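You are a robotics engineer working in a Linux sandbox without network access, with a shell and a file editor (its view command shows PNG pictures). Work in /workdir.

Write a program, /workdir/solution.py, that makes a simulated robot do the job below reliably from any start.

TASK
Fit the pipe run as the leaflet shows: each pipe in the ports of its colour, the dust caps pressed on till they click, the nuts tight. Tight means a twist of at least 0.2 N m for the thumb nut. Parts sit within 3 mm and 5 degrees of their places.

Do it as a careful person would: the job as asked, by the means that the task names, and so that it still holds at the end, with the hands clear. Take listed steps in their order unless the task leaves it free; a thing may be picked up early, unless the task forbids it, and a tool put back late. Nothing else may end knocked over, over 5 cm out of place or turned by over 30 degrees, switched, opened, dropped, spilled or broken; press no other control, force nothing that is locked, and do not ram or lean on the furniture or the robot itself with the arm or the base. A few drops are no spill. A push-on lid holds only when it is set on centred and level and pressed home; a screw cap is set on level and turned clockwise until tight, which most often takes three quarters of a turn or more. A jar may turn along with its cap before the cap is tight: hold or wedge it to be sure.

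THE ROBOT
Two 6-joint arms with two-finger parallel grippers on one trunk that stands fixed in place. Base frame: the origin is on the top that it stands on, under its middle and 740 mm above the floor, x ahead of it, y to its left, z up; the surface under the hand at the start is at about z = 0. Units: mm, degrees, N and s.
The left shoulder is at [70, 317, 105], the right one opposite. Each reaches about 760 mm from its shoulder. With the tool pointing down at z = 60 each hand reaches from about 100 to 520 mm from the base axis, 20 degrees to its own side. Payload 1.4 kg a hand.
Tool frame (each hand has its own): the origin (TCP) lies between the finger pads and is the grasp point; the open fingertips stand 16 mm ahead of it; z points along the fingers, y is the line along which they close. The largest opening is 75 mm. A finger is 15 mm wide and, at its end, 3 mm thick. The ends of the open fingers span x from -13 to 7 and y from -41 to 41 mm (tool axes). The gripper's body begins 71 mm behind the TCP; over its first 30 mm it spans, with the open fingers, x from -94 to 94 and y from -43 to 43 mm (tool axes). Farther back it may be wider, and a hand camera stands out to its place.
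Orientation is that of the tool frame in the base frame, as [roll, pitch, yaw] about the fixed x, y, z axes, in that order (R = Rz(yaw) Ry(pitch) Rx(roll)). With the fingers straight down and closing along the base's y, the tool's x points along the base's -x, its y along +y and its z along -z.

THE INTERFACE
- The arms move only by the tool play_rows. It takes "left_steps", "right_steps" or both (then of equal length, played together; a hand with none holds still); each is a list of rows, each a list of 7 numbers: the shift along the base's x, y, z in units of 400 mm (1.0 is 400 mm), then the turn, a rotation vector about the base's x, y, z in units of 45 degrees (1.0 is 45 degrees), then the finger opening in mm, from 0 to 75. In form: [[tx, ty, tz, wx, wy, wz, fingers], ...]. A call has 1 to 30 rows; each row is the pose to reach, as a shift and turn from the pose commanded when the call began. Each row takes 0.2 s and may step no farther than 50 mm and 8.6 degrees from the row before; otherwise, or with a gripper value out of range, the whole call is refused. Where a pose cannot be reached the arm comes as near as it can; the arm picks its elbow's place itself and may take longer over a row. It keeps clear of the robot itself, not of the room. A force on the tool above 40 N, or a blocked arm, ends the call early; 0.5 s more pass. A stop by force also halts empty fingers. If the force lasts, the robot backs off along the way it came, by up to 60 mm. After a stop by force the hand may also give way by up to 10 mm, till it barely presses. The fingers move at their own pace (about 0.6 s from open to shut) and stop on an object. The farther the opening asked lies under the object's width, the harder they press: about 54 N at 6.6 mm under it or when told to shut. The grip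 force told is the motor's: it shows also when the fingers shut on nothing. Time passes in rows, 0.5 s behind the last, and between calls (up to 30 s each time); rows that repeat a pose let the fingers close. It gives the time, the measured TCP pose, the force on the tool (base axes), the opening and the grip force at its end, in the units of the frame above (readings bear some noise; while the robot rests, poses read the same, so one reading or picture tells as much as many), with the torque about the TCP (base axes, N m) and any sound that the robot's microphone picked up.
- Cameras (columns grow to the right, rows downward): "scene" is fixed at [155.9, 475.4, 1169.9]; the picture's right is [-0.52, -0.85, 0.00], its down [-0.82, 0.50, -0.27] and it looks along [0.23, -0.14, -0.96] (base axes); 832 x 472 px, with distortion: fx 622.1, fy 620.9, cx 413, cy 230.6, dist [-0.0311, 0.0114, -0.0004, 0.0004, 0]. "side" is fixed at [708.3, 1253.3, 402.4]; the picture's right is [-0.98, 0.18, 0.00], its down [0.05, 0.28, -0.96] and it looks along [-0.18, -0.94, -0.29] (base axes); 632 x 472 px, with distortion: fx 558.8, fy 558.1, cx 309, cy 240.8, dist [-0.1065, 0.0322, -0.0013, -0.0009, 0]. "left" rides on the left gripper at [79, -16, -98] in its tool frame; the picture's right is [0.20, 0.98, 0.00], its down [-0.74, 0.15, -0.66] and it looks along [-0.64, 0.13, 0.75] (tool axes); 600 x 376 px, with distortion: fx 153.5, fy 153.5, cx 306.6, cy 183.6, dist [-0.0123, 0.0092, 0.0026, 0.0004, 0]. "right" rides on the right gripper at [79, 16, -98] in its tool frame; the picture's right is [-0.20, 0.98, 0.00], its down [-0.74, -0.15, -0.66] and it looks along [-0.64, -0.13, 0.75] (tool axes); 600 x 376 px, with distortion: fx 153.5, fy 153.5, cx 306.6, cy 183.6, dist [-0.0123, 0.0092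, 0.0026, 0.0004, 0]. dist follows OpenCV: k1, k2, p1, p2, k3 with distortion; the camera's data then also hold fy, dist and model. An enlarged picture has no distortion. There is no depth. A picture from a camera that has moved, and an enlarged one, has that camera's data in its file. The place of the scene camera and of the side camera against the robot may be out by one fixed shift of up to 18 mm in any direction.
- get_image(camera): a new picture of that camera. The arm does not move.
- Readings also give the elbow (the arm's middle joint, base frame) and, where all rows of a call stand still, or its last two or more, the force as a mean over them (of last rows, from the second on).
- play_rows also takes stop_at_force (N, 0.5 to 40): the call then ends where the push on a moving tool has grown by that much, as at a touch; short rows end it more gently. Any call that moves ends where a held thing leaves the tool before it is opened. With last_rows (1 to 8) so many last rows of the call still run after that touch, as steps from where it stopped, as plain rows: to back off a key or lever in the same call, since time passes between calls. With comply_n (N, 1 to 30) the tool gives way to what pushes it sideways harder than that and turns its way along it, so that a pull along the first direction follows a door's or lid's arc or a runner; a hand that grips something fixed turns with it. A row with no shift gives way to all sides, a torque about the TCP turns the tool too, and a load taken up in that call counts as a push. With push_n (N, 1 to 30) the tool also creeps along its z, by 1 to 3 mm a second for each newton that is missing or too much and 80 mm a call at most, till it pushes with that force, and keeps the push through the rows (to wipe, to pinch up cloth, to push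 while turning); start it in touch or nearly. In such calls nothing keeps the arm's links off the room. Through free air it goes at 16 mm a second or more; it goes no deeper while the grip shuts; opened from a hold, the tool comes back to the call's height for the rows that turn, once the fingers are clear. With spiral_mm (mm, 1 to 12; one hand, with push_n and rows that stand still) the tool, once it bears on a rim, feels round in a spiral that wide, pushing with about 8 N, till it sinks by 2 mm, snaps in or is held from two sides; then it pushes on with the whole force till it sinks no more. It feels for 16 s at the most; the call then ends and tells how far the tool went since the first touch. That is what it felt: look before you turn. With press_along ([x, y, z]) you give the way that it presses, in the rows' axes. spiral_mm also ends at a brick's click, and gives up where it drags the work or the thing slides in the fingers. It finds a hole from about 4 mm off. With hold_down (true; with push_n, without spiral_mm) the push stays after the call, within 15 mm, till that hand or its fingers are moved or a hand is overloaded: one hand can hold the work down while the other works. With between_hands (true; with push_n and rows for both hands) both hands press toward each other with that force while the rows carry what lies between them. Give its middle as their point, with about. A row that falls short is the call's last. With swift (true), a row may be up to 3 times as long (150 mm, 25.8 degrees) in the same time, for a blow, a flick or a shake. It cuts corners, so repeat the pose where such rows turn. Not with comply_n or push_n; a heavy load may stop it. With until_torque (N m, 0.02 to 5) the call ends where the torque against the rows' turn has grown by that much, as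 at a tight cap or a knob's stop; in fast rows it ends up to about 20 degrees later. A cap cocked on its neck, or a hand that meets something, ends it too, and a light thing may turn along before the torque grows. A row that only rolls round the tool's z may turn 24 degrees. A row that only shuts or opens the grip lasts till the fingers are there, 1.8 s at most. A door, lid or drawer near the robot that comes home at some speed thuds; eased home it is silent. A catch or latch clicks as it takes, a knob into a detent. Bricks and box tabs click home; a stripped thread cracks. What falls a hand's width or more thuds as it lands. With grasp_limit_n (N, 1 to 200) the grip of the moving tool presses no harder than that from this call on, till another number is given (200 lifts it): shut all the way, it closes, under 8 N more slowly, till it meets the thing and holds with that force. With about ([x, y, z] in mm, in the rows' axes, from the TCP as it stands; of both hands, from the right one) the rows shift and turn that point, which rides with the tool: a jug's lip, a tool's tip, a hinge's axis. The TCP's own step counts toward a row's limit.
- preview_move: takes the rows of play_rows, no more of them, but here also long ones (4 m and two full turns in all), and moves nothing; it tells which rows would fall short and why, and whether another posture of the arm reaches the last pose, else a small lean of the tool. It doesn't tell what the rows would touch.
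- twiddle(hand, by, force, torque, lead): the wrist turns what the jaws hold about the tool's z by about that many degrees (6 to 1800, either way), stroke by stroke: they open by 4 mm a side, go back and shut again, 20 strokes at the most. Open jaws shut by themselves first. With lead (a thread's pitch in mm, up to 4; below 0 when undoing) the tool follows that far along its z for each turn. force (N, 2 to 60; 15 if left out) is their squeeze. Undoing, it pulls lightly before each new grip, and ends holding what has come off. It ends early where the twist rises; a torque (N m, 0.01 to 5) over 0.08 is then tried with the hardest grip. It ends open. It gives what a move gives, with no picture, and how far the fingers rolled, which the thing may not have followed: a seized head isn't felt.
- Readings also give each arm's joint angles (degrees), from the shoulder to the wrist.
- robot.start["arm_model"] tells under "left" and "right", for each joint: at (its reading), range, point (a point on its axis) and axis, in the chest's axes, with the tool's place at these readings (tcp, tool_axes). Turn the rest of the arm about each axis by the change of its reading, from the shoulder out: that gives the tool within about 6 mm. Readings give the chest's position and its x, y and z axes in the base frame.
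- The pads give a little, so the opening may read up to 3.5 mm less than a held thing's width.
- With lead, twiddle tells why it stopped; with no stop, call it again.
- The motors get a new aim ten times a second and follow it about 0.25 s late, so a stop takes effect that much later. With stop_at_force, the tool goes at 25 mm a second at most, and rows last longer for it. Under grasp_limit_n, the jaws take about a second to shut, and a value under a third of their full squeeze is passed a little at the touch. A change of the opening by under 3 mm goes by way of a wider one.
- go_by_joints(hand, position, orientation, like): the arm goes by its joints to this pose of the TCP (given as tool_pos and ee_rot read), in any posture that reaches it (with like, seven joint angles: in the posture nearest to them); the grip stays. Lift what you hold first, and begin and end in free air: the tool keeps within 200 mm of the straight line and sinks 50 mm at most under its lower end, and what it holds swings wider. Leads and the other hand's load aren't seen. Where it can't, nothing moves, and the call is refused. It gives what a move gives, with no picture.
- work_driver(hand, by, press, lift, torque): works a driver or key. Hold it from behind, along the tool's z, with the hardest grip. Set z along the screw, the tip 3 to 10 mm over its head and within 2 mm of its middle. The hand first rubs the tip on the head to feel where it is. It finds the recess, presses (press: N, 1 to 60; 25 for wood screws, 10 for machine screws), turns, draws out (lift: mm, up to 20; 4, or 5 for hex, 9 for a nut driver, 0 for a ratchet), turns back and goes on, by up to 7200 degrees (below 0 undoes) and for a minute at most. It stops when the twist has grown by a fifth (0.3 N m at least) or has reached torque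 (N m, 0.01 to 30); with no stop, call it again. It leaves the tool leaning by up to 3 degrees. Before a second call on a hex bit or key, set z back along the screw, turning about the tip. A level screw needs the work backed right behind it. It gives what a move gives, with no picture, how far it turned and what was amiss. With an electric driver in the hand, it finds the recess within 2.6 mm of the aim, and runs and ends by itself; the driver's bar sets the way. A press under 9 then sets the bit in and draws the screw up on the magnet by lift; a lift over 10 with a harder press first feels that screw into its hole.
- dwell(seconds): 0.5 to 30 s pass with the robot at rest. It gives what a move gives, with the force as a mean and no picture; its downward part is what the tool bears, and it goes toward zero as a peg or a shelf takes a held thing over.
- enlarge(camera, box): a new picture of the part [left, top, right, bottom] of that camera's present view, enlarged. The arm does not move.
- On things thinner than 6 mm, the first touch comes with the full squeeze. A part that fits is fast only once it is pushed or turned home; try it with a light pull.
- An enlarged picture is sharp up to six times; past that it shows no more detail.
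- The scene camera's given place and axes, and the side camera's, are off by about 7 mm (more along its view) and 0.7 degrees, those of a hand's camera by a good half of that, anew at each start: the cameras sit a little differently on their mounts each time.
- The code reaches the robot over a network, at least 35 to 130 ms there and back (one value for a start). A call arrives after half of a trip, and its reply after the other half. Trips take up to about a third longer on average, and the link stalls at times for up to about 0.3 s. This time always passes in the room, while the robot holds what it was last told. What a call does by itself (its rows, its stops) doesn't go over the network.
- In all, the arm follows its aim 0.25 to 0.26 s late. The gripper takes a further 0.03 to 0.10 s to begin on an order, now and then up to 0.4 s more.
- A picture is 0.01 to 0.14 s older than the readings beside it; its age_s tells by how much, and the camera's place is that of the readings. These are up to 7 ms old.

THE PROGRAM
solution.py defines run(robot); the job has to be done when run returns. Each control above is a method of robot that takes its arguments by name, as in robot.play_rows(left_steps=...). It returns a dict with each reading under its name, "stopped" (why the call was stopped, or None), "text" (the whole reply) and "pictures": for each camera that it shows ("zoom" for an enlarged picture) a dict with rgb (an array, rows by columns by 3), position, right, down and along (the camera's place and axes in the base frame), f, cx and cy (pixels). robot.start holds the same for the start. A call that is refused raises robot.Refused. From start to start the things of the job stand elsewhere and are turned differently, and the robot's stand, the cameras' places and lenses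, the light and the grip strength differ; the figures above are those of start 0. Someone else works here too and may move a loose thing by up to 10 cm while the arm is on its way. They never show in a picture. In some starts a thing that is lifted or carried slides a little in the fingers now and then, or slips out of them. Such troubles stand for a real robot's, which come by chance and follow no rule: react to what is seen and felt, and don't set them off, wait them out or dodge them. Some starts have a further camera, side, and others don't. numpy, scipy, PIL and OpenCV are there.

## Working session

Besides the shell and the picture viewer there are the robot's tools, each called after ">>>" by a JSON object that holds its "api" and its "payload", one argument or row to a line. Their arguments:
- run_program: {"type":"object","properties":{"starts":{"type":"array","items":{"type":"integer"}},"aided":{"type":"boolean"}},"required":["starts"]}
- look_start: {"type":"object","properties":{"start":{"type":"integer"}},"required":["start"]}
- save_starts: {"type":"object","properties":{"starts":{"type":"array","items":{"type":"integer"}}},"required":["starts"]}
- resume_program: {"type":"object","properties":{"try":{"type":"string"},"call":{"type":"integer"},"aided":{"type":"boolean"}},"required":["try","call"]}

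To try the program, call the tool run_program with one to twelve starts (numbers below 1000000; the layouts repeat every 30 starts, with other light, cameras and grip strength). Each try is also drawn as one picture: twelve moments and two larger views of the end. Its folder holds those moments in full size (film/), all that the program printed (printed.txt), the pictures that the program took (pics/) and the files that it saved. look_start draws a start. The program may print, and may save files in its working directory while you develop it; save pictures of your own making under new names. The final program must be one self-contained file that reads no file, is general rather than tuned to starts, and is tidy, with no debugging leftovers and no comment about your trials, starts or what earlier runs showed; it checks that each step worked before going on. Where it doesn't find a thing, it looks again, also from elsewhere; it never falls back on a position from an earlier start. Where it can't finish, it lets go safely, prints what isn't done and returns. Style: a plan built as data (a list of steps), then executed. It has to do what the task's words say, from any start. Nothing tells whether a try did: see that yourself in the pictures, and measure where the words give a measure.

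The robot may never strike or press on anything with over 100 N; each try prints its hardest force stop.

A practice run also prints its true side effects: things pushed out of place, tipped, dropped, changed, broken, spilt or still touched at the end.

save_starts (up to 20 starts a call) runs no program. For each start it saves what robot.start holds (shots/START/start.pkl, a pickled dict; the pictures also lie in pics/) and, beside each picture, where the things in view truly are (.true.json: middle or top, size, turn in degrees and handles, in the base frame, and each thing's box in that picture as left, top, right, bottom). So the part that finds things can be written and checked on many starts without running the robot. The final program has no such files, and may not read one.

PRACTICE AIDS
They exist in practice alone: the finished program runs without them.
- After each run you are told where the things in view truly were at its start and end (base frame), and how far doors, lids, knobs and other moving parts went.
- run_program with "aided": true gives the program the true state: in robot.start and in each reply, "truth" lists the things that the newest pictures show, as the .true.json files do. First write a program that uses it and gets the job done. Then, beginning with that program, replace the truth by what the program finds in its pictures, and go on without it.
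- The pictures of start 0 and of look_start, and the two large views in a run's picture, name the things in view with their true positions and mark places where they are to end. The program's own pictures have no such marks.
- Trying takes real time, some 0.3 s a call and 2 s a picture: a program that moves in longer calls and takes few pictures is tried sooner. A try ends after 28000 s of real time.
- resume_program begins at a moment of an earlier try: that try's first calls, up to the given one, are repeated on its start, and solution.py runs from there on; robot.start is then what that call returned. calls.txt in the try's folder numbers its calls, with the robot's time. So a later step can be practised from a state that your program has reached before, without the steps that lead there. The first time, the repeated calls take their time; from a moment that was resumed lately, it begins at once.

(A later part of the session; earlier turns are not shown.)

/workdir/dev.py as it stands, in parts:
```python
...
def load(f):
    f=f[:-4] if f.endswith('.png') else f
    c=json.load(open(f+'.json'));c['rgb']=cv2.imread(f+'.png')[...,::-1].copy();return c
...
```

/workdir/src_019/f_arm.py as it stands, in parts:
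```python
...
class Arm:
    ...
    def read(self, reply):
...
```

```bash
cd /workdir && for s in 47 33 34; do echo == $s; grep -E "\] (twist|turns|SEATED thumb)|STOPPED" runs/019_start$s/log.txt | awk '/turns/{t=$0; next} {if(t!=""){print t; t=""} print}' | cut -c1-110; done
```

```text
== 47
[527 740s] STOPPED stopped in row 1 (right hand): the force on the tool passed its limit at 40 N (the readings
[562 838s] STOPPED None [0.9 0.3 2.5] 35.50 ["hed as far as the arm can: row 3 (row 3: the arm would meet the 
[597 936s] STOPPED None [2.2 1.2 2.7] 35.70 ["hed as far as the arm can: row 3 (row 3: the arm would meet the 
[966 1631s] turns 5.92 True
[970 1638s] twist 0.39 turned 0.40 0.30
[971 1639s] twist 0.65 turned 1.91 0.29
[972 1640s] twist 0.65 turned 1.70 0.33
[973 1642s] twist 0.65 turned 1.78 0.32
[974 1643s] twist 0.65 turned 1.68 0.33
[976 1647s] turns 6.08 True
[980 1654s] twist 0.39 turned 0.12 0.35
[981 1655s] twist 0.65 turned 0.29 0.58
[986 1660s] SEATED thumb nut [0.77]
[1095 1916s] turns 6.00 True
[1099 1925s] twist 0.39 turned 0.19 0.33
[1100 1926s] twist 0.65 turned 0.47 0.54
[1105 1930s] SEATED thumb nut [0.14]
[1176 2099s] turns 3.79 True
[1180 2110s] twist 0.39 turned 0.78 0.23
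[1181 2111s] twist 0.65 turned 1.66 0.34
[1182 2112s] twist 0.65 turned 1.39 0.39
[1183 2114s] twist 0.65 turned 1.63 0.34
[1184 2115s] twist 0.65 turned 1.46 0.37
[1196 2152s] turns 5.06 True
[1200 2158s] twist 0.39 turned 0.30 0.32
[1201 2160s] twist 0.65 turned 1.81 0.31
[1202 2161s] twist 0.65 turned 1.45 0.37
[1203 2163s] twist 0.65 turned 1.29 0.40
[1204 2164s] twist 0.65 turned 1.35 0.39
[1209 2168s] SEATED thumb nut [1.11]
[1300 2399s] turns 5.94 True
[1304 2410s] twist 0.39 turned 0.20 0.33
[1305 2411s] twist 0.65 turned 0.43 0.55
[1310 2415s] SEATED thumb nut [-0.06]
== 33
[666 917s] STOPPED stopped in row 3 (left hand): the held thing left the tool; the commanded pose is now the m
[906 1384s] turns 5.96 True
[910 1395s] twist 0.39 turned 0.42 0.30
[911 1397s] twist 0.65 turned 1.45 0.37
[912 1398s] twist 0.65 turned 1.28 0.40
[913 1400s] twist 0.65 turned 1.10 0.44
[914 1401s] twist 0.65 turned 1.18 0.42
[919 1406s] SEATED thumb nut [0.24]
[1012 1658s] turns 6.15 True
[1016 1666s] twist 0.39 turned 0.35 0.31
[1017 1667s] twist 0.65 turned 0.79 0.49
[1018 1669s] twist 0.65 turned 0.79 0.49
[1019 1670s] twist 0.65 turned 0.79 0.49
[1020 1672s] twist 0.65 turned 0.73 0.50
[1025 1676s] SEATED thumb nut [-0.59]
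[1120 1928s] turns 5.94 True
[1124 1938s] twist 0.39 turned 0.95 0.20
[1125 1940s] twist 0.65 turned 2.03 0.27
[1126 1941s] twist 0.65 turned 2.18 0.25
[1127 1943s] twist 0.65 turned 2.02 0.27
[1128 1944s] twist 0.65 turned 1.97 0.28
[1130 1948s] STOPPED stopped in row 10 (right hand): the held thing left the tool; the commanded pose is now t
[1131 1949s] turns 6.12 True
[1135 1956s] twist 0.39 turned 0.12 0.35
[1136 1958s] twist 0.65 turned 0.42 0.56
[1141 1962s] SEATED thumb nut [0.61]
[1225 2198s] turns 5.96 True
[1229 2209s] twist 0.39 turned 0.26 0.32
[1230 2211s] twist 0.65 turned 0.91 0.47
[1231 2212s] twist 0.65 turned 0.87 0.48
[1232 2214s] twist 0.65 turned 0.71 0.50
[1233 2215s] twist 0.65 turned 0.77 0.49
[1238 2220s] SEATED thumb nut [0.81]
== 34
[276 368s] STOPPED stopped in row 7 (right hand): the held thing left the tool; the commanded pose is now the 
[878 1334s] turns 6.00 True
[882 1343s] twist 0.39 turned 0.40 0.29
[883 1344s] twist 0.65 turned 1.19 0.41
[884 1346s] twist 0.65 turned 1.41 0.37
[885 1347s] twist 0.65 turned 1.39 0.37
[886 1348s] twist 0.65 turned 1.20 0.41
[891 1353s] SEATED thumb nut [0.08]
[998 1607s] turns 6.00 False
[1003 1619s] STOPPED stopped in row 6 (right hand): the held thing left the tool; the commanded pose is now th
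[1004 1620s] turns 6.23 True
[1008 1627s] twist 0.39 turned 0.22 0.33
[1009 1629s] twist 0.65 turned 0.56 0.53
[1014 1633s] SEATED thumb nut [1.96]
[1136 1923s] turns 5.98 True
[1140 1931s] twist 0.39 turned 0.36 0.30
[1141 1932s] twist 0.65 turned 0.90 0.47
[1142 1934s] twist 0.65 turned 0.89 0.47
[1143 1935s] twist 0.65 turned 0.82 0.48
[1144 1936s] twist 0.65 turned 0.79 0.49
[1149 1941s] SEATED thumb nut [1.19]
[1157 1961s] STOPPED None [ 0.1 -0.3 -3.5] 25.90 ["hed as far as the arm can: row 2 (row 2: the arm would meet
[1165 1976s] STOPPED stopped in row 3 (right hand): the held thing left the tool; the commanded pose is now th
[1324 2431s] turns 5.96 True
[1328 2441s] twist 0.39 turned 0.24 0.33
[1329 2443s] twist 0.65 turned 0.50 0.54
[1334 2447s] SEATED thumb nut [0.44]
```

```bash
cd /workdir && awk -F'[][ ]' '$2>=1106 && $2<=1210' runs/019_start47/log.txt | grep -E "turn|twist|stroke|nut pulled|grasp miss|STOPPED|correct|look" | cut -c1-130 | head -70
```

```text
[1108 1939s] correct r thumb nut pic [1108] ok sup 0.61 n 120 moved [ 0.8  0.2  1.1 -0.  -0.1 -0. ] at [ 516. -357.    1.]
[1110 1941s] correct r thumb nut pic [1110] ok sup 0.63 n 133 moved [-1.2 -0.3  0.   0.  -0.   0. ] at [ 514. -357.    0.]
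[1112 1944s] grasp miss [-1.33 -0.47  1.6 ] push 0.63
[1113 1945s] grasp miss [ 0.04 -0.34 -0.1 ] push 1.01
[1116 1948s] correct r thumb nut pic [1116] ok sup 0.67 n 110 moved [-0.1  0.1 -0.5  0.   0.3 -0. ] at [ 514. -357.   25.]
[1120 1956s] correct r thumb nut pic [1120] ok sup 0.79 n 97 moved [ 0.   0.1  0.1  0.  -0.2 -0. ] at [248. 118. 123.]
[1121 1956s] correct r base plate pic [1121] ok sup 0.71 n 93 moved [ 0.  -0.7 -1.  -0.2 -0.  -0.1] at [304.  74.  -1.]
[1123 1958s] correct r thumb nut pic [1123] ok sup 0.76 n 101 moved [ 0.   0.   0.   0.  -0.1 -0. ] at [248. 118. 110.]
[1124 1958s] correct r base plate pic [1124] ok sup 0.64 n 75 moved [ 0.4  0.1  0.1  0.  -0.1 -0.1] at [305.  74.   0.]
[1135 1973s] nut pulled 7.65 0.57 [-3.6 -9.4 -7.5] ['heard: snap']
[1138 1976s] stroke left 27 [  0.  -0. 170.]
[1145 1994s] correct l base plate pic [1145] ok sup 0.69 n 116 moved [-0.1  0.1 -0.5 -0.1  0.  -0.1] at [305.  74.  -0.]
[1146 1994s] correct l thumb nut pic [1146] ok sup 0.63 n 91 moved [-0.5  0.5  1.  -0.1 -0.1  0. ] at [249. 119. 106.]
[1149 1998s] grasp miss [-1.12  0.56  1.76] push -8.62
[1150 1999s] grasp miss [ 1.26 -0.8  -0.62] push -2.15
[1152 2007s] turned twist 0.23 M [0.01, -0.02, 0.1] 26.30 39.30
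[1152 2007s] turns 0.54 False
[1156 2022s] turned twist 0.26 M [0.07, -0.19, 0.11] 25.80 35.00
[1156 2022s] turns 1.08 False
[1160 2038s] turned twist 0.27 M [0.01, -0.08, 0.09] 26.20 39.10
[1160 2038s] turns 1.62 False
[1164 2053s] turned twist 0.24 M [-0.06, -0.27, 0.1] 25.80 33.30
[1164 2053s] turns 2.17 False
[1168 2068s] turned twist 0.29 M [-0.13, -0.02, 0.12] 26.00 38.70
[1168 2068s] turns 2.71 False
[1172 2084s] turned twist 0.27 M [-0.12, -0.24, 0.11] 25.80 32.80
[1172 2084s] turns 3.25 False
[1176 2099s] turned twist 0.32 M [-0.08, -0.24, 0.08] 26.30 38.80
[1176 2099s] turns 3.79 True
[1180 2110s] twist 0.39 turned 0.78 0.23
[1181 2111s] twist 0.65 turned 1.66 0.34
[1182 2112s] twist 0.65 turned 1.39 0.39
[1183 2114s] twist 0.65 turned 1.63 0.34
[1184 2115s] twist 0.65 turned 1.46 0.37
[1186 2122s] turned twist 0.28 M [-0.15, -0.33, 0.15] 25.80 35.50
[1186 2122s] turns 4.33 False
[1190 2134s] turned twist 0.27 M [0.19, 0.09, 0.06] 26.20 39.20
[1191 2137s] turned twist 0.26 M [0.02, -0.2, 0.11] 26.20 39.20
[1192 2140s] turned twist 0.24 M [-0.12, -0.14, 0.12] 26.20 39.20
[1192 2140s] turns 4.88 False
[1196 2152s] turned twist 0.31 M [0.3, 0.17, 0.08] 25.80 38.10
[1196 2152s] turns 5.06 True
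[1200 2158s] twist 0.39 turned 0.30 0.32
[1201 2160s] twist 0.65 turned 1.81 0.31
[1202 2161s] twist 0.65 turned 1.45 0.37
[1203 2163s] twist 0.65 turned 1.29 0.40
[1204 2164s] twist 0.65 turned 1.35 0.39
[1208 2168s] correct l base plate pic [1208] ok sup 0.76 n 156 moved [ 0.4 -0.2 -0.4 -0.2 -0.  -0.1] at [305.  74.  -0.]
[1209 2168s] correct l thumb nut pic [1209] ok sup 0.64 n 92 moved [-0.3 -0.1  1.2  0.1 -0.2  0. ] at [250. 119.  99.]
```

```bash
cd /workdir && ls runs/019_start47; cat t32.py; grep -n "def best_stroke" -A28 src/h_plan.py; grep -n "STROKE_STEP\|SIDE_ROOM\|LET_GO" src/*.py | head -8
```

```text
calls.txt
film
film.png
log.pkl
log.txt
pics
printed.txt
solution.py
import pickle,sys,numpy as np
np.set_printoptions(precision=1,suppress=True,linewidth=200)
r=sys.argv[1];a,b=int(sys.argv[2]),int(sys.argv[3])
L=pickle.load(open(f'runs/{r}/log.pkl','rb'))
for p in L['plays']:
    if a<=p['call']<=b:
        t=[l for l in p['text'].splitlines() if not l.startswith(('left_','right_','t:','chest'))]
        print(p['call'],p['t'],p['h'][0],p['T'][:3,3],'w',p['width'],p['squeeze'],'F',p['force'],'lag',p['aim']-p['q'],t)
196:def best_stroke(space, kind, centre):
197-    """The tool's poses along the longest clockwise stroke, leaning little, that turns a nut at this pose, and its worth."""
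198-    circle, best, most = centre @ np.array([flat_pose(0, 0, 0, -yaw) for yaw in np.arange(0, 360, STROKE_STEP)]), None, 0.0
199-    for grip_pose, cost in sorted(zip(kind.grips.poses, kind.grips.costs), key=lambda each: each[1]):
200-        if most >= LONGEST_STROKE / (1 + cost / 3):
201-            break
202-        joints = space.arm.joints(circle @ grip_pose)
203-        free = np.array([joint_room(q) > 5 and space.gaps(q).min() > 3 for q in joints])
204-        onward = free & np.roll(free, -1) & (np.abs(np.roll(joints, -1, 0) - joints).max(1) < 20)
205-        behind = space.arm.joints(backed(circle @ grip_pose, LIFT))
206-        for first in np.nonzero(joint_room(behind) > 2)[0]:
207-            steps = min(np.argmin(np.r_[np.roll(onward, -first), False]), int(LONGEST_STROKE / STROKE_STEP))
208-            if steps * STROKE_STEP / (1 + cost / 3) > most and space.gaps(behind[first]).min() > 3:
209-                best, most = np.roll(circle, -first, 0)[:steps + 1] @ grip_pose, steps * STROKE_STEP / (1 + cost / 3)
210-    return best, most
211-
212-
213-class Seat:
214-    """Where a part ends up on the base plate, from how far above that it is guided, and what turns it needs room for."""
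215-
216-    def __init__(self, part, x, y, z, yaw, top, rolls=()):
217-        self.kind, self.pose, self.rolls = KINDS[part], flat_pose(x, y, z, yaw), rolls
218-        self.rise = top - place(self.pose, self.kind.tips)[0, 2]
219-
220-
221-BLOCK_SEAT = {"black": PEDESTAL_TOP, "brown": PEDESTAL_TOP + 18, "cream": PEDESTAL_TOP + 42}
222-NUT_SEAT = BLOCK_SEAT["cream"] + BLOCK_HEIGHT["cream"]
223-CORNERS = [(-1, 1), (1, 1), (-1, -1), (1, -1)]
224-
src/c_models.py:19:SIDE_ROOM, LET_GO = 7.0, 4.5
src/c_models.py:243:    usual = Grips(width, SIDE_ROOM, deep_grips(tips_up, 0, [0], range(-44, 41, 4)))
src/c_models.py:244:    anyhow = Grips(width, LET_GO, [(grip(0, middle, lean, pad=pad), 0.0) for lean in range(-180, 180, 6)], RESCUE_COST)
src/c_models.py:269:    families = [Grips(22.0, SIDE_ROOM, usual)]
src/c_models.py:272:        families.append(Grips(width, LET_GO, grips, RESCUE_COST))
src/c_models.py:292:    families = [Grips(2 * PIPE_RADIUS, SIDE_ROOM, usual), Grips(2 * PIPE_RADIUS, LET_GO, anyhow, RESCUE_COST)]
src/h_plan.py:6:LONGEST_STROKE, STROKE_STEP = 195.0, 7.5
src/h_plan.py:87:    kind, grips = thing.kind, Grips(width, LET_GO, [(inv(thing.pose), 0.0)])
```

```bash
cd /workdir && cat > t63.py <<'E'
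import pickle,sys,re,numpy as np
np.set_printoptions(precision=2,suppress=True,linewidth=200)
for r in sys.argv[1:]:
    P={p['call']:p for p in pickle.load(open(f'runs/{r}/log.pkl','rb'))['plays']}
    for l in open(f'runs/{r}/log.txt'):
        m=re.match(r'\[(\d+) \d+s\] (twist|turned|SEATED thumb)',l)
        if not m: continue
        c=int(m.group(1))
        if m.group(2)[0]=='S': print('--');continue
        p=P.get(c)
        if p is None: continue
        z=p['T'][:3,2]
        print(c,m.group(2)[:2],p['h'][0],'lag6 %.2f Mz %.2f'%((p['aim']-p['q'])[5],np.array(p['moment'])@z),end=' | ')
E
python3 t63.py 019_start47 | cut -c1-1500
```

```text
918 tu l lag6 -2.19 Mz -0.10 | 922 tu l lag6 -2.03 Mz -0.10 | 926 tu l lag6 -1.72 Mz -0.09 | 930 tu l lag6 -2.08 Mz -0.07 | 934 tu l lag6 -1.57 Mz -0.05 | 938 tu l lag6 -2.01 Mz -0.07 | 942 tu l lag6 -1.92 Mz -0.03 | 946 tu l lag6 -2.13 Mz -0.09 | 950 tu l lag6 -2.19 Mz -0.09 | 954 tu l lag6 -2.12 Mz -0.08 | 955 tu l lag6 -2.14 Mz -0.08 | 956 tu l lag6 -1.60 Mz -0.06 | 960 tu l lag6 -2.03 Mz -0.06 | 961 tu l lag6 -2.03 Mz -0.07 | 962 tu l lag6 -1.99 Mz -0.07 | 966 tu l lag6 -2.55 Mz -0.14 | 970 tw l lag6 -2.33 Mz -0.16 | 971 tw l lag6 -2.30 Mz -0.15 | 972 tw l lag6 -2.51 Mz -0.16 | 973 tw l lag6 -2.43 Mz -0.12 | 974 tw l lag6 -2.53 Mz -0.19 | 976 tu l lag6 -4.93 Mz -0.57 | 980 tw l lag6 -2.60 Mz -0.26 | 981 tw l lag6 -3.92 Mz -0.52 | --
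1031 tu r lag6 -1.40 Mz -0.14 | 1035 tu r lag6 -1.73 Mz -0.21 | 1039 tu r lag6 -1.70 Mz -0.14 | 1043 tu r lag6 -1.34 Mz -0.19 | 1047 tu r lag6 -1.48 Mz -0.19 | 1051 tu r lag6 -1.84 Mz -0.27 | 1055 tu r lag6 -1.78 Mz -0.27 | 1059 tu r lag6 -1.54 Mz -0.18 | 1063 tu r lag6 -1.49 Mz -0.19 | 1067 tu r lag6 -1.78 Mz -0.27 | 1071 tu r lag6 -1.67 Mz -0.20 | 1075 tu r lag6 -1.74 Mz -0.21 | 1079 tu r lag6 -1.61 Mz -0.20 | 1080 tu r lag6 -1.58 Mz -0.17 | 1084 tu r lag6 -1.48 Mz -0.16 | 1085 tu r lag6 -1.74 Mz -0.25 | 1089 tu r lag6 -1.37 Mz -0.07 | 1090 tu r lag6 -1.49 Mz -0.22 | 1094 tu r lag6 -1.54 Mz -0.11 | 1095 tu r lag6 -4.49 Mz -0.57 | 1099 tw r lag6 -2.36 Mz -0.23 | 1100 tw r lag6 -3.44 Mz -0.52 | --
1152 tu l lag6 -1.96 Mz -0.10 | 1156 tu l lag6 -2.09 Mz -0.11 | 1160 tu l lag6 -2.15 Mz -0.09 | 1164 tu l lag6 -1.98 Mz -0.10 | 1168 tu l lag6 -2.27 Mz -0.12 | 1172 tu l lag6 -2.14 Mz -0.11 | 1176 tu l lag6 -2.43 Mz -0.08 | 1180 tw l lag6 -1.95 Mz -0.08 | 1181 tw l lag6 -2.56 Mz -0.12 | 1182 tw l lag6 -2.83 Mz -0.06 | 1183 tw l lag6 -2.58 Mz -0.07 | 1184 tw l lag6 -2.76 Mz -0.04 | 1186 tu l lag6 -2.21 Mz -0.15 | 1190 tu l lag6 -2.19 Mz -0.06 | 1191 tu l lag6 -2.10 Mz -0.11 | 1192 tu l lag6 -1.99 Mz -0.12 | 1196 tu l lag6 -2.41 Mz -0.08 | 1200 tw l lag6 -2.43 Mz -0.06 | 1201 tw l lag6 -2.40 Mz -0.11 | 1202 tw l lag6 -2.77 Mz -0.06 | 1203 tw l lag6 -2.93 Mz -0.10 | 1204 tw l lag6 -2.87 Mz -0.07 | --
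1254 tu r lag6 -1.47 Mz -0.07 | 1258 tu r lag6 -1.24 Mz -0.08 | 1262 tu r lag6 -1.25 Mz -0.10 | 1266 tu r lag6 -1.33 Mz -0.05 | 1270 tu r lag6 -1.25 Mz -0.05 | 1274 tu r lag6 -1.37 Mz -0.05 | 1278 tu r lag6 -1.24 Mz -0.03 | 1282 tu r lag6 -1.46 Mz 0.01 | 1286 tu r lag6 -1.34 Mz -0.09 | 1287 tu r lag6 -1.24 Mz -0.05 | 1288 tu r lag6 -1.41 Mz -0.05 | 1292 tu r lag6 -1.41 Mz -0.11 | 1293 tu r lag6 -1.30 Mz -0.05 | 1294 tu r lag6 -1.45 Mz -0.04 | 1298 tu r lag6 -1.53 Mz -0.08 | 1299 tu r lag6 -1.31 Mz -0.11 | 1300 tu r lag6 -4.39 Mz -0.61 | 1304 tw r lag6 -2.51 Mz -0.32 | 1305 tw r lag6 -3.76 Mz -0.50 | --
```

```bash
cd /workdir && cat > t63.py <<'E'
import pickle,sys,re,glob,numpy as np
np.set_printoptions(precision=2,suppress=True,linewidth=200)
for d in sorted(glob.glob(f'runs/{sys.argv[1]}_start*'),key=lambda d:int(d.split('start')[1])):
    P={p['call']:p for p in pickle.load(open(f'{d}/log.pkl','rb'))['plays']}
    free=[];tw=[];turns=0;out=[]
    for l in open(f'{d}/log.txt'):
        m=re.match(r'\[(\d+) \d+s\] (twist|turned|turns|SEATED thumb)',l)
        if not m: continue
        c=int(m.group(1));w=m.group(2)
        if w=='turns': turns=float(l.split()[3]);continue
        if w[0]=='S':
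            f=np.array(free[:-2]);b=np.median(f,0)
            out.append('%s t%.1f free %.1f/%.2f(max %.2f) end %.1f/%.2f'%(h,turns,*b,f[:,1].max(),*(tw[-1] if tw else (0,0))));free=[];tw=[];continue
        p=P.get(c)
        if p is None: continue
        v=(-(p['aim']-p['q'])[5],-np.array(p['moment'])@p['T'][:3,2]);h=p['h'][0]
        (free if w=='turned' else tw).append(v)
    print(d[14:],' | '.join(out))
E
python3 t63.py 019; python3 t63.py 018
```

```text
10 r t6.0 free 1.5/0.08(max 0.11) end 3.5/0.34 | r t6.0 free 1.6/0.08(max 0.12) end 3.5/0.38 | r t6.0 free 1.5/0.08(max 0.12) end 3.6/0.34 | r t6.0 free 1.6/0.07(max 0.09) end 3.6/0.21
31 l t6.0 free 1.7/0.08(max 0.12) end 3.6/0.38 | l t6.0 free 1.6/0.08(max 0.11) end 3.7/0.47 | l t6.0 free 1.5/0.08(max 0.12) end 3.8/0.45 | l t6.0 free 1.3/0.09(max 0.11) end 3.2/0.39
33 r t6.0 free 1.2/0.09(max 0.12) end 3.0/0.49 | r t6.2 free 1.2/0.09(max 0.11) end 3.5/0.58 | r t6.1 free 1.1/0.10(max 0.12) end 3.8/0.50 | r t6.0 free 1.3/0.08(max 0.12) end 3.4/0.41
34 l t6.0 free 0.9/0.09(max 0.16) end 2.9/0.49 | r t6.2 free 1.4/0.06(max 0.12) end 3.6/0.49 | r t6.0 free 1.2/0.07(max 0.13) end 3.4/0.48 | r t6.0 free 1.5/0.09(max 0.16) end 3.7/0.44
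36 l t6.2 free 1.7/0.09(max 0.14) end 3.8/0.42 | l t6.0 free 1.8/0.08(max 0.12) end 3.3/0.30 | l t6.0 free 1.7/0.10(max 0.14) end 3.8/0.42 | l t6.0 free 1.8/0.10(max 0.13) end 3.6/0.33
43 l t6.0 free 1.7/0.09(max 0.14) end 3.9/0.51 | l t6.0 free 1.8/0.09(max 0.12) end 3.6/0.43 | l t6.0 free 1.5/0.08(max 0.13) end 3.9/0.50 | l t6.2 free 1.8/0.09(max 0.12) end 3.9/0.49
44 r t6.0 free 1.6/0.09(max 0.13) end 3.3/0.43 | r t6.2 free 1.6/0.09(max 0.10) end 3.6/0.40 | r t6.0 free 1.6/0.10(max 0.12) end 3.6/0.40 | r t6.0 free 1.5/0.09(max 0.13) end 3.7/0.41
45 l t6.0 free 1.6/0.07(max 0.09) end 3.6/0.38 | l t6.0 free 1.6/0.07(max 0.11) end 3.5/0.40 | l t6.2 free 1.3/0.07(max 0.11) end 3.7/0.41 | l t6.2 free 1.2/0.07(max 0.10) end 3.6/0.48
46 l t6.0 free 1.4/0.08(max 0.10) end 3.6/0.42 | l t5.9 free 1.2/0.05(max 0.10) end 3.0/0.44 | l t6.0 free 1.2/0.07(max 0.10) end 3.6/0.47 | r t5.9 free 1.4/0.06(max 0.12) end 3.2/0.46
47 l t6.1 free 2.0/0.07(max 0.10) end 3.9/0.52 | r t6.0 free 1.6/0.20(max 0.27) end 3.4/0.52 | l t5.1 free 2.1/0.10(max 0.15) end 2.9/0.07 | r t5.9 free 1.3/0.05(max 0.11) end 3.8/0.50
48 r t6.0 free 1.4/0.09(max 0.12) end 3.6/0.39 | r t6.0 free 1.5/0.08(max 0.12) end 3.7/0.41 | r t6.0 free 1.3/0.07(max 0.11) end 3.6/0.44 | r t6.0 free 1.3/0.10(max 0.13) end 3.6/0.42
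60 l t6.0 free 1.4/0.13(max 0.24) end 3.2/0.45 | l t6.0 free 1.2/0.12(max 0.16) end 3.5/0.52 | l t6.2 free 1.4/0.11(max 0.16) end 3.4/0.58 | l t6.2 free 1.2/0.07(max 0.14) end 3.7/0.53
0 
2 r t6.2 free 1.5/0.08(max 0.10) end 3.7/0.45 | r t6.0 free 1.5/0.07(max 0.10) end 2.9/0.32 | r t6.3 free 1.3/0.09(max 0.12) end 3.8/0.49 | r t6.2 free 1.3/0.08(max 0.11) end 3.7/0.48
5 l t6.1 free 1.4/0.06(max 0.12) end 3.5/0.49 | r t6.2 free 1.5/0.08(max 0.13) end 3.1/0.43 | l t6.0 free 1.6/0.08(max 0.10) end 3.5/0.34 | r t6.0 free 1.7/0.09(max 0.12) end 3.7/0.41
7 l t6.2 free 1.5/0.09(max 0.12) end 3.7/0.48 | l t6.0 free 1.6/0.10(max 0.14) end 3.6/0.39 | l t6.2 free 1.4/0.10(max 0.13) end 3.7/0.44 | l t6.0 free 1.4/0.08(max 0.12) end 3.8/0.53
8 l t6.0 free 1.6/0.10(max 0.13) end 3.6/0.40 | l t6.2 free 1.5/0.07(max 0.13) end 3.5/0.45 | l t6.0 free 1.5/0.09(max 0.14) end 3.5/0.46 | l t6.0 free 1.6/0.09(max 0.12) end 3.6/0.42
9 l t6.0 free 1.4/0.08(max 0.12) end 3.5/0.38 | l t6.0 free 1.5/0.08(max 0.12) end 3.4/0.45 | l t6.0 free 1.2/0.10(max 0.13) end 3.4/0.49 | l t6.0 free 1.3/0.08(max 0.13) end 3.5/0.40
10 
11 l t6.2 free 1.6/0.07(max 0.12) end 3.6/0.45 | l t6.0 free 1.5/0.09(max 0.12) end 3.6/0.37 | l t6.2 free 1.3/0.08(max 0.12) end 3.8/0.48 | l t6.0 free 1.4/0.09(max 0.13) end 3.7/0.36
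12 l t6.0 free 1.7/0.08(max 0.13) end 3.8/0.42 | l t6.0 free 1.6/0.07(max 0.12) end 3.6/0.38 | l t6.2 free 1.6/0.09(max 0.12) end 3.7/0.50 | l t6.0 free 1.7/0.09(max 0.13) end 3.7/0.43
19 l t6.0 free 1.8/0.09(max 0.13) end 3.6/0.46 | l t6.0 free 1.5/0.04(max 0.14) end 3.8/0.54 | l t6.0 free 1.6/0.08(max 0.11) end 3.7/0.40 | l t6.0 free 1.7/0.10(max 0.13) end 3.6/0.40
30 l t6.0 free 1.3/0.13(max 0.22) end 3.2/0.52 | l t6.0 free 1.2/0.11(max 0.16) end 3.3/0.54 | l t6.2 free 1.3/0.10(max 0.16) end 3.5/0.57 | l t6.1 free 1.2/0.07(max 0.10) end 3.7/0.51
39 l t6.0 free 1.4/0.09(max 0.17) end 3.6/0.45 | l t6.0 free 1.5/0.10(max 0.14) end 3.6/0.39 | l t6.2 free 1.2/0.08(max 0.11) end 3.7/0.50 | l t6.0 free 1.5/0.09(max 0.14) end 3.6/0.40
```

```bash
cd /workdir && cat > t64.py <<'E'
import pickle,sys,re,glob,numpy as np
for s in sys.argv[2:]:
    d=f'runs/{sys.argv[1]}_start{s}'
    P={p['call']:p for p in pickle.load(open(f'{d}/log.pkl','rb'))['plays']}
    seq=[]
    for l in open(f'{d}/log.txt'):
        m=re.match(r'\[(\d+) \d+s\] (twist|turned|SEATED thumb|STOPPED)',l)
        if not m: continue
        c=int(m.group(1));w=m.group(2)
        if w[:2]=='SE':
            k=[i for i,x in enumerate(seq) if x[0]=='w']
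            print(s,' '.join(seq[max(0,(k[0] if k else len(seq))-1):]));seq=[];continue
        p=P.get(c)
        if p is None:
            continue
        seq.append('%s%.1f/%.2f'%({'twist':'w','turned':'T','STOPPED':'S'}[w],-(p['aim']-p['q'])[5],-np.array(p['moment'])@p['T'][:3,2]))
E
python3 t64.py 019 10 31 33 34 36 44 45 46; ls runs | grep 012; python3 - <<'E'
import pickle,glob,numpy as np
d=glob.glob('/workdir/runs/012*')[0]
P=pickle.load(open(d+'/log.pkl','rb'))['plays']
print(P[-1].keys())
print(' '.join('%d:%.1f/%.2f/%.0f'%(p['call'],-(p['aim']-p['q'])[5],-np.array(p['moment'])@p['T'][:3,2],p['squeeze']) for p in P if 'moment' in p and -np.array(p['moment'])@p['T'][:3,2]>0.3))
E
```

```text
10 T3.8/0.44 w2.5/0.32 w2.9/0.27 w2.8/0.31 w3.3/0.35 w3.5/0.34
10 T3.2/0.46 w2.5/0.27 w2.6/0.34 w2.9/0.33 w3.3/0.36 w3.5/0.38
10 T3.1/0.43 w2.6/0.29 w3.4/0.31 w3.4/0.34 w3.6/0.34
10 T2.8/0.32 w2.7/0.19 w3.6/0.21
31 T3.7/0.46 w2.6/0.33 w3.6/0.38
31 T2.5/0.29 w2.6/0.29 w3.7/0.47
31 T3.1/0.38 w2.6/0.26 w3.8/0.45
31 T2.9/0.44 w2.4/0.31 w3.6/0.50 w3.3/0.36 w3.1/0.45 w3.2/0.39
33 T3.0/0.38 w2.3/0.37 w2.8/0.54 w2.9/0.51 w3.1/0.51 w3.0/0.49
33 T3.0/0.53 w2.4/0.43 w3.4/0.57 w3.4/0.57 w3.4/0.56 w3.5/0.58
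33 T4.4/0.64 w1.8/0.50 w2.2/0.45 w2.0/0.51 w2.2/0.45 w2.2/0.49 S5.3/-0.04 w2.6/0.29 w3.8/0.50
33 T3.4/0.45 w2.5/0.32 w3.3/0.49 w3.3/0.38 w3.5/0.39 w3.4/0.41
34 T2.6/0.39 w2.2/0.33 w2.9/0.45 w2.6/0.48 w2.7/0.52 w2.9/0.49
34 S48.6/-0.11 w2.5/0.26 w3.6/0.49
34 T2.9/0.40 w2.3/0.30 w3.3/0.49 w3.3/0.49 w3.4/0.45 w3.4/0.48
34 T4.0/0.58 w2.5/0.31 w3.7/0.44
36 T3.0/0.29 w2.6/0.28 w3.8/0.42
36 T2.6/0.21 w2.4/0.23 w3.0/0.29 w3.2/0.35 w3.3/0.27 w3.3/0.30
36 T3.5/0.44 w2.6/0.20 w3.8/0.42
36 T3.1/0.29 w2.6/0.21 w3.5/0.35 w3.6/0.33 w3.6/0.33
44 T3.3/0.35 w2.3/0.25 w2.5/0.30 w2.9/0.35 w3.2/0.43 w3.3/0.43
44 S1.7/-0.07 w2.5/0.21 w3.6/0.40
44 S3.5/-0.00 w2.5/0.25 w3.5/0.44 w3.6/0.39 w3.6/0.40
44 S3.3/0.01 w2.4/0.22 w3.5/0.39 w3.6/0.35 w3.7/0.41
45 S3.1/-0.01 w2.4/0.29 w3.3/0.40 w3.4/0.38 w3.5/0.35 w3.6/0.38
45 S3.5/0.00 w2.4/0.25 w3.3/0.39 w3.5/0.38 w3.5/0.39 w3.5/0.40
45 S35.3/-0.01 w2.5/0.31 w3.5/0.53 w3.6/0.46 w3.7/0.41
45 S37.4/-0.05 w2.5/0.37 w3.4/0.51 w3.4/0.47 w3.6/0.48
46 T3.7/0.50 w2.5/0.31 w3.5/0.43 w3.6/0.37 w3.6/0.42
46 T2.8/0.36 w2.5/0.31 w2.5/0.38 w2.8/0.41 w2.8/0.43 w3.0/0.44
46 T2.4/0.38 w2.4/0.33 w3.6/0.47
46 T2.9/0.36 w2.5/0.32 w2.9/0.39 w3.0/0.45 w3.0/0.47 w3.2/0.46
012_start2
dict_keys(['call', 'h', 't', 'aim', 'q', 'force', 'moment', 'width', 'squeeze', 'text', 'T'])
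776:3.0/0.37/17 831:5.3/0.30/55 833:6.9/0.54/55 835:6.8/0.54/55 837:7.6/0.51/55 839:8.2/0.62/55
```

```bash
cd /workdir && grep -n "passed its limit" runs/019_start10/log.txt | cut -c1-60; n=$(grep -n "passed its limit" runs/019_start10/log.txt | head -1 | cut -d: -f1); sed -n "$((n-26)),$((n+12))p" runs/019_start10/log.txt | cut -c1-170; sed -n 225,239p src/h_plan.py
```

```text
174:[195 274s] STOPPED stopped in row 4 (right hand): the fo
175:[196 275s] TROUBLE Trouble the right arm was stopped: st
[167 239s] closed 16.90 49.60 off [-1.26  0.   -1.14 -0.   -0.04  0.  ]
[169 240s] hold across 0.41 sup 0.65 [-0.52 -0.28  0.46 -0.05 -1.59 -0.02] 
[169 240s] correct r dust cap pic [169] ok sup 0.65 n 49 moved [-0.3 -0.4 -0.1 -0.  -0.3  0. ] at [ 268. -686.   25.]
[169 240s] off plan [-0.87 -0.34 -1.11  0.01 -0.34  0.02] room [30.87 24.16] gap [ 2.87 25.   36.94]
[174 251s] hold across 0.18 sup 0.85 [ 0.4  -0.09 -0.28  0.   -0.95 -0.  ] 
[174 251s] correct r dust cap pic [174] ok sup 0.83 n 47 moved [ 0.1 -0.1 -0.2  0.  -0.4 -0. ] at [233. -76.  65.]
[175 251s] correct r base plate pic [175] ok sup 0.65 n 583 moved [-0.4 -0.1  0.4 -0.1  0.4  0.1] at [ 295. -222.    1.]
[177 253s] hold across 0.06 sup 0.83 [ 0.08  0.   -0.02 -0.   -0.26  0.  ] 
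[177 253s] correct r dust cap pic [177] ok sup 0.84 n 47 moved [ 0.  -0.  -0.1 -0.  -0.1 -0. ] at [234. -75.  54.]
[178 253s] correct r base plate pic [178] ok sup 0.65 n 563 moved [ 0.1 -1.1 -1.5 -0.2  0.2 -0.1] at [ 294. -223.   -1.]
[179 254s] step 15.30 miss [ 0.38  0.55 14.55] lag [ 0.27  1.03  0.34 -0.47  0.61 -0.43] F [-1.2 -2.1  1.8] push 0.88
[180 255s] step 14.55 miss [-1.14  0.31 14.27] lag [ 0.27  0.34  0.34  0.29 -0.55  0.5 ] F [-2.2 -1.9 -0.6] push -2.54
[181 256s] step 14.30 miss [-0.67  0.04 14.46] lag [ 0.24 -0.92  0.41 -0.73 -0.51  0.65] F [ 2.3  0.6 -1. ] push -8.77
[182 258s] step 14.46 miss [-0.4   0.08 14.42] lag [ 0.24 -0.72  0.41 -0.82 -0.35  0.37] F [ 1.9  1.2 -0.1] push -7.78
[183 259s] step 12.42 miss [ 0.7   0.14 13.85] lag [ 0.24  1.01  0.33 -0.64 -0.35  0.37] F [-0.3 -1.2  1.5] push 0.73
[184 260s] step 11.85 miss [-0.16  0.07 12.3 ] lag [ 0.24  1.08  0.33  0.47 -0.35  0.37] F [-1.3 -1.2  0.8] push 1.11
[185 261s] step 10.30 miss [-0.56 -0.03 10.01] lag [ 0.24  1.08  0.24 -0.54 -0.35  0.32] F [-0.3 -1.6  0.9] push 1.06
[186 262s] step 8.01 miss [-0.39 -0.05  8.94] lag [ 0.24  1.24  0.25 -0.67 -0.35  0.3 ] F [-0.3 -1.4  2.1] push 1.84
[187 263s] step 6.94 miss [-0.04 -0.04  7.84] lag [ 0.24  1.44  0.22 -0.69 -0.35  0.3 ] F [-1.1 -2.2  2.9] push 2.85
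[188 265s] step 5.84 miss [-0.16  0.18  7.38] lag [ 0.19  1.75  0.22 -0.79 -0.35  0.3 ] F [-3.2 -4.2  3.5] push 4.36
[189 266s] step 5.38 miss [-0.    0.19  7.2 ] lag [ 0.19  2.12  0.22 -0.88 -0.35  0.53] F [-2.7 -4.1  6.2] push 6.18
[190 267s] lower [0.47 0.28 7.35] push -7.92
[191 268s] lower [0.26 0.48 6.66] push 1.98
[192 269s] press 5 [-0.    0.47  6.9 ] F [-0.9 -1.4  7.3] push 3.94 []
[193 271s] press 9 [-0.14  0.45  6.36] F [ 0.5 -1.5  9.9] push 7.47 []
[194 272s] press 13 [-0.5   0.43  6.12] F [ 0.5 -0.6 14.4] push 12.05 []
[195 274s] STOPPED stopped in row 4 (right hand): the force on the tool passed its limit at 40 N (the readings are from after the stop); the commanded pose is now the mea
[196 275s] TROUBLE Trouble the right arm was stopped: stopped in row 4 (right hand): the force on the tool passed its limit at 40 N (the readings are from after the stop)
[200 278s] hold across 0.07 sup 0.83 [ 0.1   0.   -0.02  0.04 -0.82 -0.  ] 
[200 278s] correct r dust cap pic [200] ok sup 0.80 n 47 moved [ 0.1 -0.  -0.   0.  -0.2  0. ] at [234. -74.  63.]
[201 278s] hold across 0.07 sup 0.83 [ 0.04  0.    0.08  0.01 -0.65  0.  ] 
[201 278s] correct r dust cap pic [201] ok sup 0.84 n 47 moved [ 0.  -0.   0.   0.  -0.2  0. ] at [234. -74.  63.]
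[205 282s] hold across 0.30 sup 0.83 [-0.04  0.14 -0.38  0.09 -0.04  0.01] 
[205 282s] correct r dust cap pic [205] ok sup 0.81 n 47 moved [ 0.  -0.  -0.   0.  -0.1  0. ] at [ 94. -83.  29.]
[207 286s] step 3.90 miss [0.84 0.45 4.35] lag [ 0.26  0.99  0.4  -0.71 -0.36 -0.51] F [-1.   0.5  2.8] push 1.68
[208 287s] step 2.35 miss [-0.78  0.91  2.66] lag [ 0.13  1.02  0.42  0.4  -0.36 -0.04] F [ 0.8 -0.8  1.4] push 1.85
[209 288s] step 0.66 miss [-0.56  0.68  0.03] lag [ 0.13  0.89  0.36 -0.44 -0.52  0.69] F [ 1.4 -0.2  2.7] push 0.98
[210 289s] step -1.97 miss [-0.33  0.08 -1.64] lag [ 0.13  1.01  0.31 -0.43 -0.47  0.59] F [-0.2 -1.7  1.7] push 1.74
[211 290s] step -3.64 miss [-0.51  0.08 -3.52] lag [ 0.13  1.02  0.31 -0.48  0.49 -0.54] F [ 1.  -0.5  3.1] push 1.78

def cap_seats():
    return [Seat("cap", sx * NIPPLE[0], sy * NIPPLE[1], PORT_TOP, 0, NIPPLE_TOP) for sx, sy in CORNERS]


def block_seats(colour):
    return [Seat(colour, x, 0, BLOCK_SEAT[colour], 90, STUD_TOP) for x in (-STUD[0], STUD[0])]


def pipe_seats(*colours):
    return [Seat(c, 0, PORTS[c][1], PORT_FLOOR + pipe_height(c), 0, PORT_TOP) for c in colours]


def nut_seats():
    return [Seat("nut", sx * STUD[0], sy * STUD[1], NUT_SEAT, 0, STUD_TOP, (-30, -60)) for sx, sy in CORNERS]
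```

```bash
cd /workdir && cat > t65.py <<'E'
# cap descents: heights at end of sink / lower / presses
import re,glob,sys,numpy as np
for d in sorted(glob.glob(f'runs/{sys.argv[1]}_start*'),key=lambda d:int(d.split('start')[1])):
    L=open(d+'/log.txt').read().splitlines();out=[];cur=None
    for l in L:
        if '] carry ' in l:
            if cur: out.append(cur)
            cur=[] if 'dust cap' in l or 'cap' in l.split('carry')[1][:12] else None
        if cur is None: continue
        m=re.search(r'\] (step|lower|press) ?([-\d.]*).*?\[([^\]]*)\]',l)
        if m:
            z=float(m.group(3).split()[2])
            if m.group(1)=='step': cur[:]=[c for c in cur if c[0]!='s']+['s%.0f'%z]
            elif m.group(1)=='lower': cur.append('l%.0f'%z)
            else: cur.append('%.1f%s'%(z,'*' if 'snap' in l else ''))
    print(d[14:],' | '.join(' '.join(c) for c in out if c))
E
python3 t65.py 019; python3 t65.py 018
```

```text
10 s5 -2.1 -4.2 -5.6* | s5 -0.2 -2.3 -3.8* | l7 l7 6.9 6.4 6.1 s-4 | s5 -1.0 -2.6 -3.8* | s7 3.8 -1.3 -3.5*
31 s5 -0.5 -1.6 -2.9 -3.5 -5.5 | s4 -1.7 -2.9 -4.2* | s7 2.8 -0.6 -1.9 -2.4 -5.4 | s7 l-0 -2.5 -4.1*
33 s4 -0.3 -1.3 -2.9* | s5 -0.2 -1.7 -3.1* | s7 2.1 -2.6 -4.0* | s6 3.2 -1.2 -2.7*
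34 s6 -0.1 -1.5 -3.2* | s3 -0.6 -1.4 -2.5* | s5 -0.2 -2.2* | s7 3.2 -1.4 -2.8*
36 s5 -0.1 -1.6 -2.8* | s4 -0.9 -2.9* | s7 4.1 0.0 -2.2* | s6 -0.4 -1.5 -2.7*
43 s4 -0.2 -1.6 -2.8* | s6 -0.7 -2.7* | s6 2.4 -0.4 -2.5* | s7 -1.9 -4.0*
44 s3 -1.3 -2.8* | s6 0.2 -1.5 -3.0* | s7 -1.0 -3.0* | s6 3.1 -0.8 -2.5*
45 s6 0.2 -1.6* | s5 -0.0 -1.1 -2.2* | s6 1.6 -0.6 -1.8* | s7 2.4 -1.8 -3.0*
46 s4 -0.7 -2.4* | s7 l1 -1.2 -1.4 -2.9* | s-1 | s6 3.6 -0.6 -2.1* | s6 -0.1 -1.4 -2.8*
47 s5 -0.2 -1.8* | s5 -0.6 -2.7* | s7 3.9 -0.8 -2.4* | s5 -0.9 -2.1 -3.6*
48 s6 -0.1 -1.6 -3.0* | s6 0.3 -1.9 -3.5* | s4 -0.5 -2.0 -3.1* | s6 4.0 -0.2 -1.7 -3.2*
60 s5 0.4 -1.9* | s6 -0.1 -0.8 -2.1* | s5 -1.6 -3.2* | -0.5 -2.0 -2.1 -3.0 -4.4 -2.7 -3.1 -3.3 -4.4 -5.1 s-1 -2.5 -3.2 -3.3 -4.3 -5.0
0 s2 -1.9 -2.7* | s4 -0.1 -1.6* | s7 -1.3 -3.0* | 2.1 -1.2 -2.4 -3.3 -4.3 s-1 -1.7*
2 s6 0.3 -0.8 -1.9* | s5 0.0 -1.6* | s5 -0.3 -2.0* | s6 2.9 0.1 -1.6*
5 s3 -0.0 -1.8* | s7 1.4 -1.6 -2.9* | -1.0 -2.8 -3.5 -5.0 -7.6 s-2 -2.0* | s7 l2 -1.1 -2.2 -3.3*
7 s7 1.7 -1.6* | s7 l1 -1.1 -3.0* | s7 3.3 -0.1 -2.5* | s6 0.3 -2.2*
8 s7 l1 -1.4 -2.2 -3.7* | s7 0.1 -1.9* | s7 3.6 -0.4 -2.1* | s7 l1 -0.3 -0.8 -2.4*
9 s6 0.1 -1.7 -2.7* | s4 -0.4 -1.5 -3.0* | s6 2.6 -0.2 -2.2* | s6 -0.2 -1.7 -2.6*
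10 -0.2 -3.6 -5.6 -6.6 -9.2 s-1 -1.1* | s7 l-0 -2.1 -2.9 -4.5* | s5 0.3 -3.0 -4.7* | s6 3.1 -1.2 -3.0*
11 s3 -0.6 -2.6* | s5 -0.5 -1.9 -3.2* | s6 0.6 -2.0 -3.0* | s7 l3 0.8 -0.6*
12 s5 -0.2 -2.1* | s6 -2.0 -4.2* | s5 1.9 -0.1 -1.4 -2.5* | s7 -0.1 -3.5 -4.7*
19 s7 l2 -0.9 -1.5 -2.6* | s7 l1 -1.3 -1.7 -3.1* | s6 2.2 -1.1 -2.4* | s7 0.7 -0.9 -1.8*
30 0.5 -2.1* s-1 | s6 -0.3 -3.2* | s-0 -0.6 -1.9* | s5 0.0 -1.3* | s6 1.3 -0.8 -2.1*
39 -0.3 -1.9 -2.6 -3.2 -8.1 s-1 -0.5* | s7 l1 -2.3 -3.0 -4.0* | s6 4.1 0.2 -1.9* | s4 -0.5 -2.4*
```

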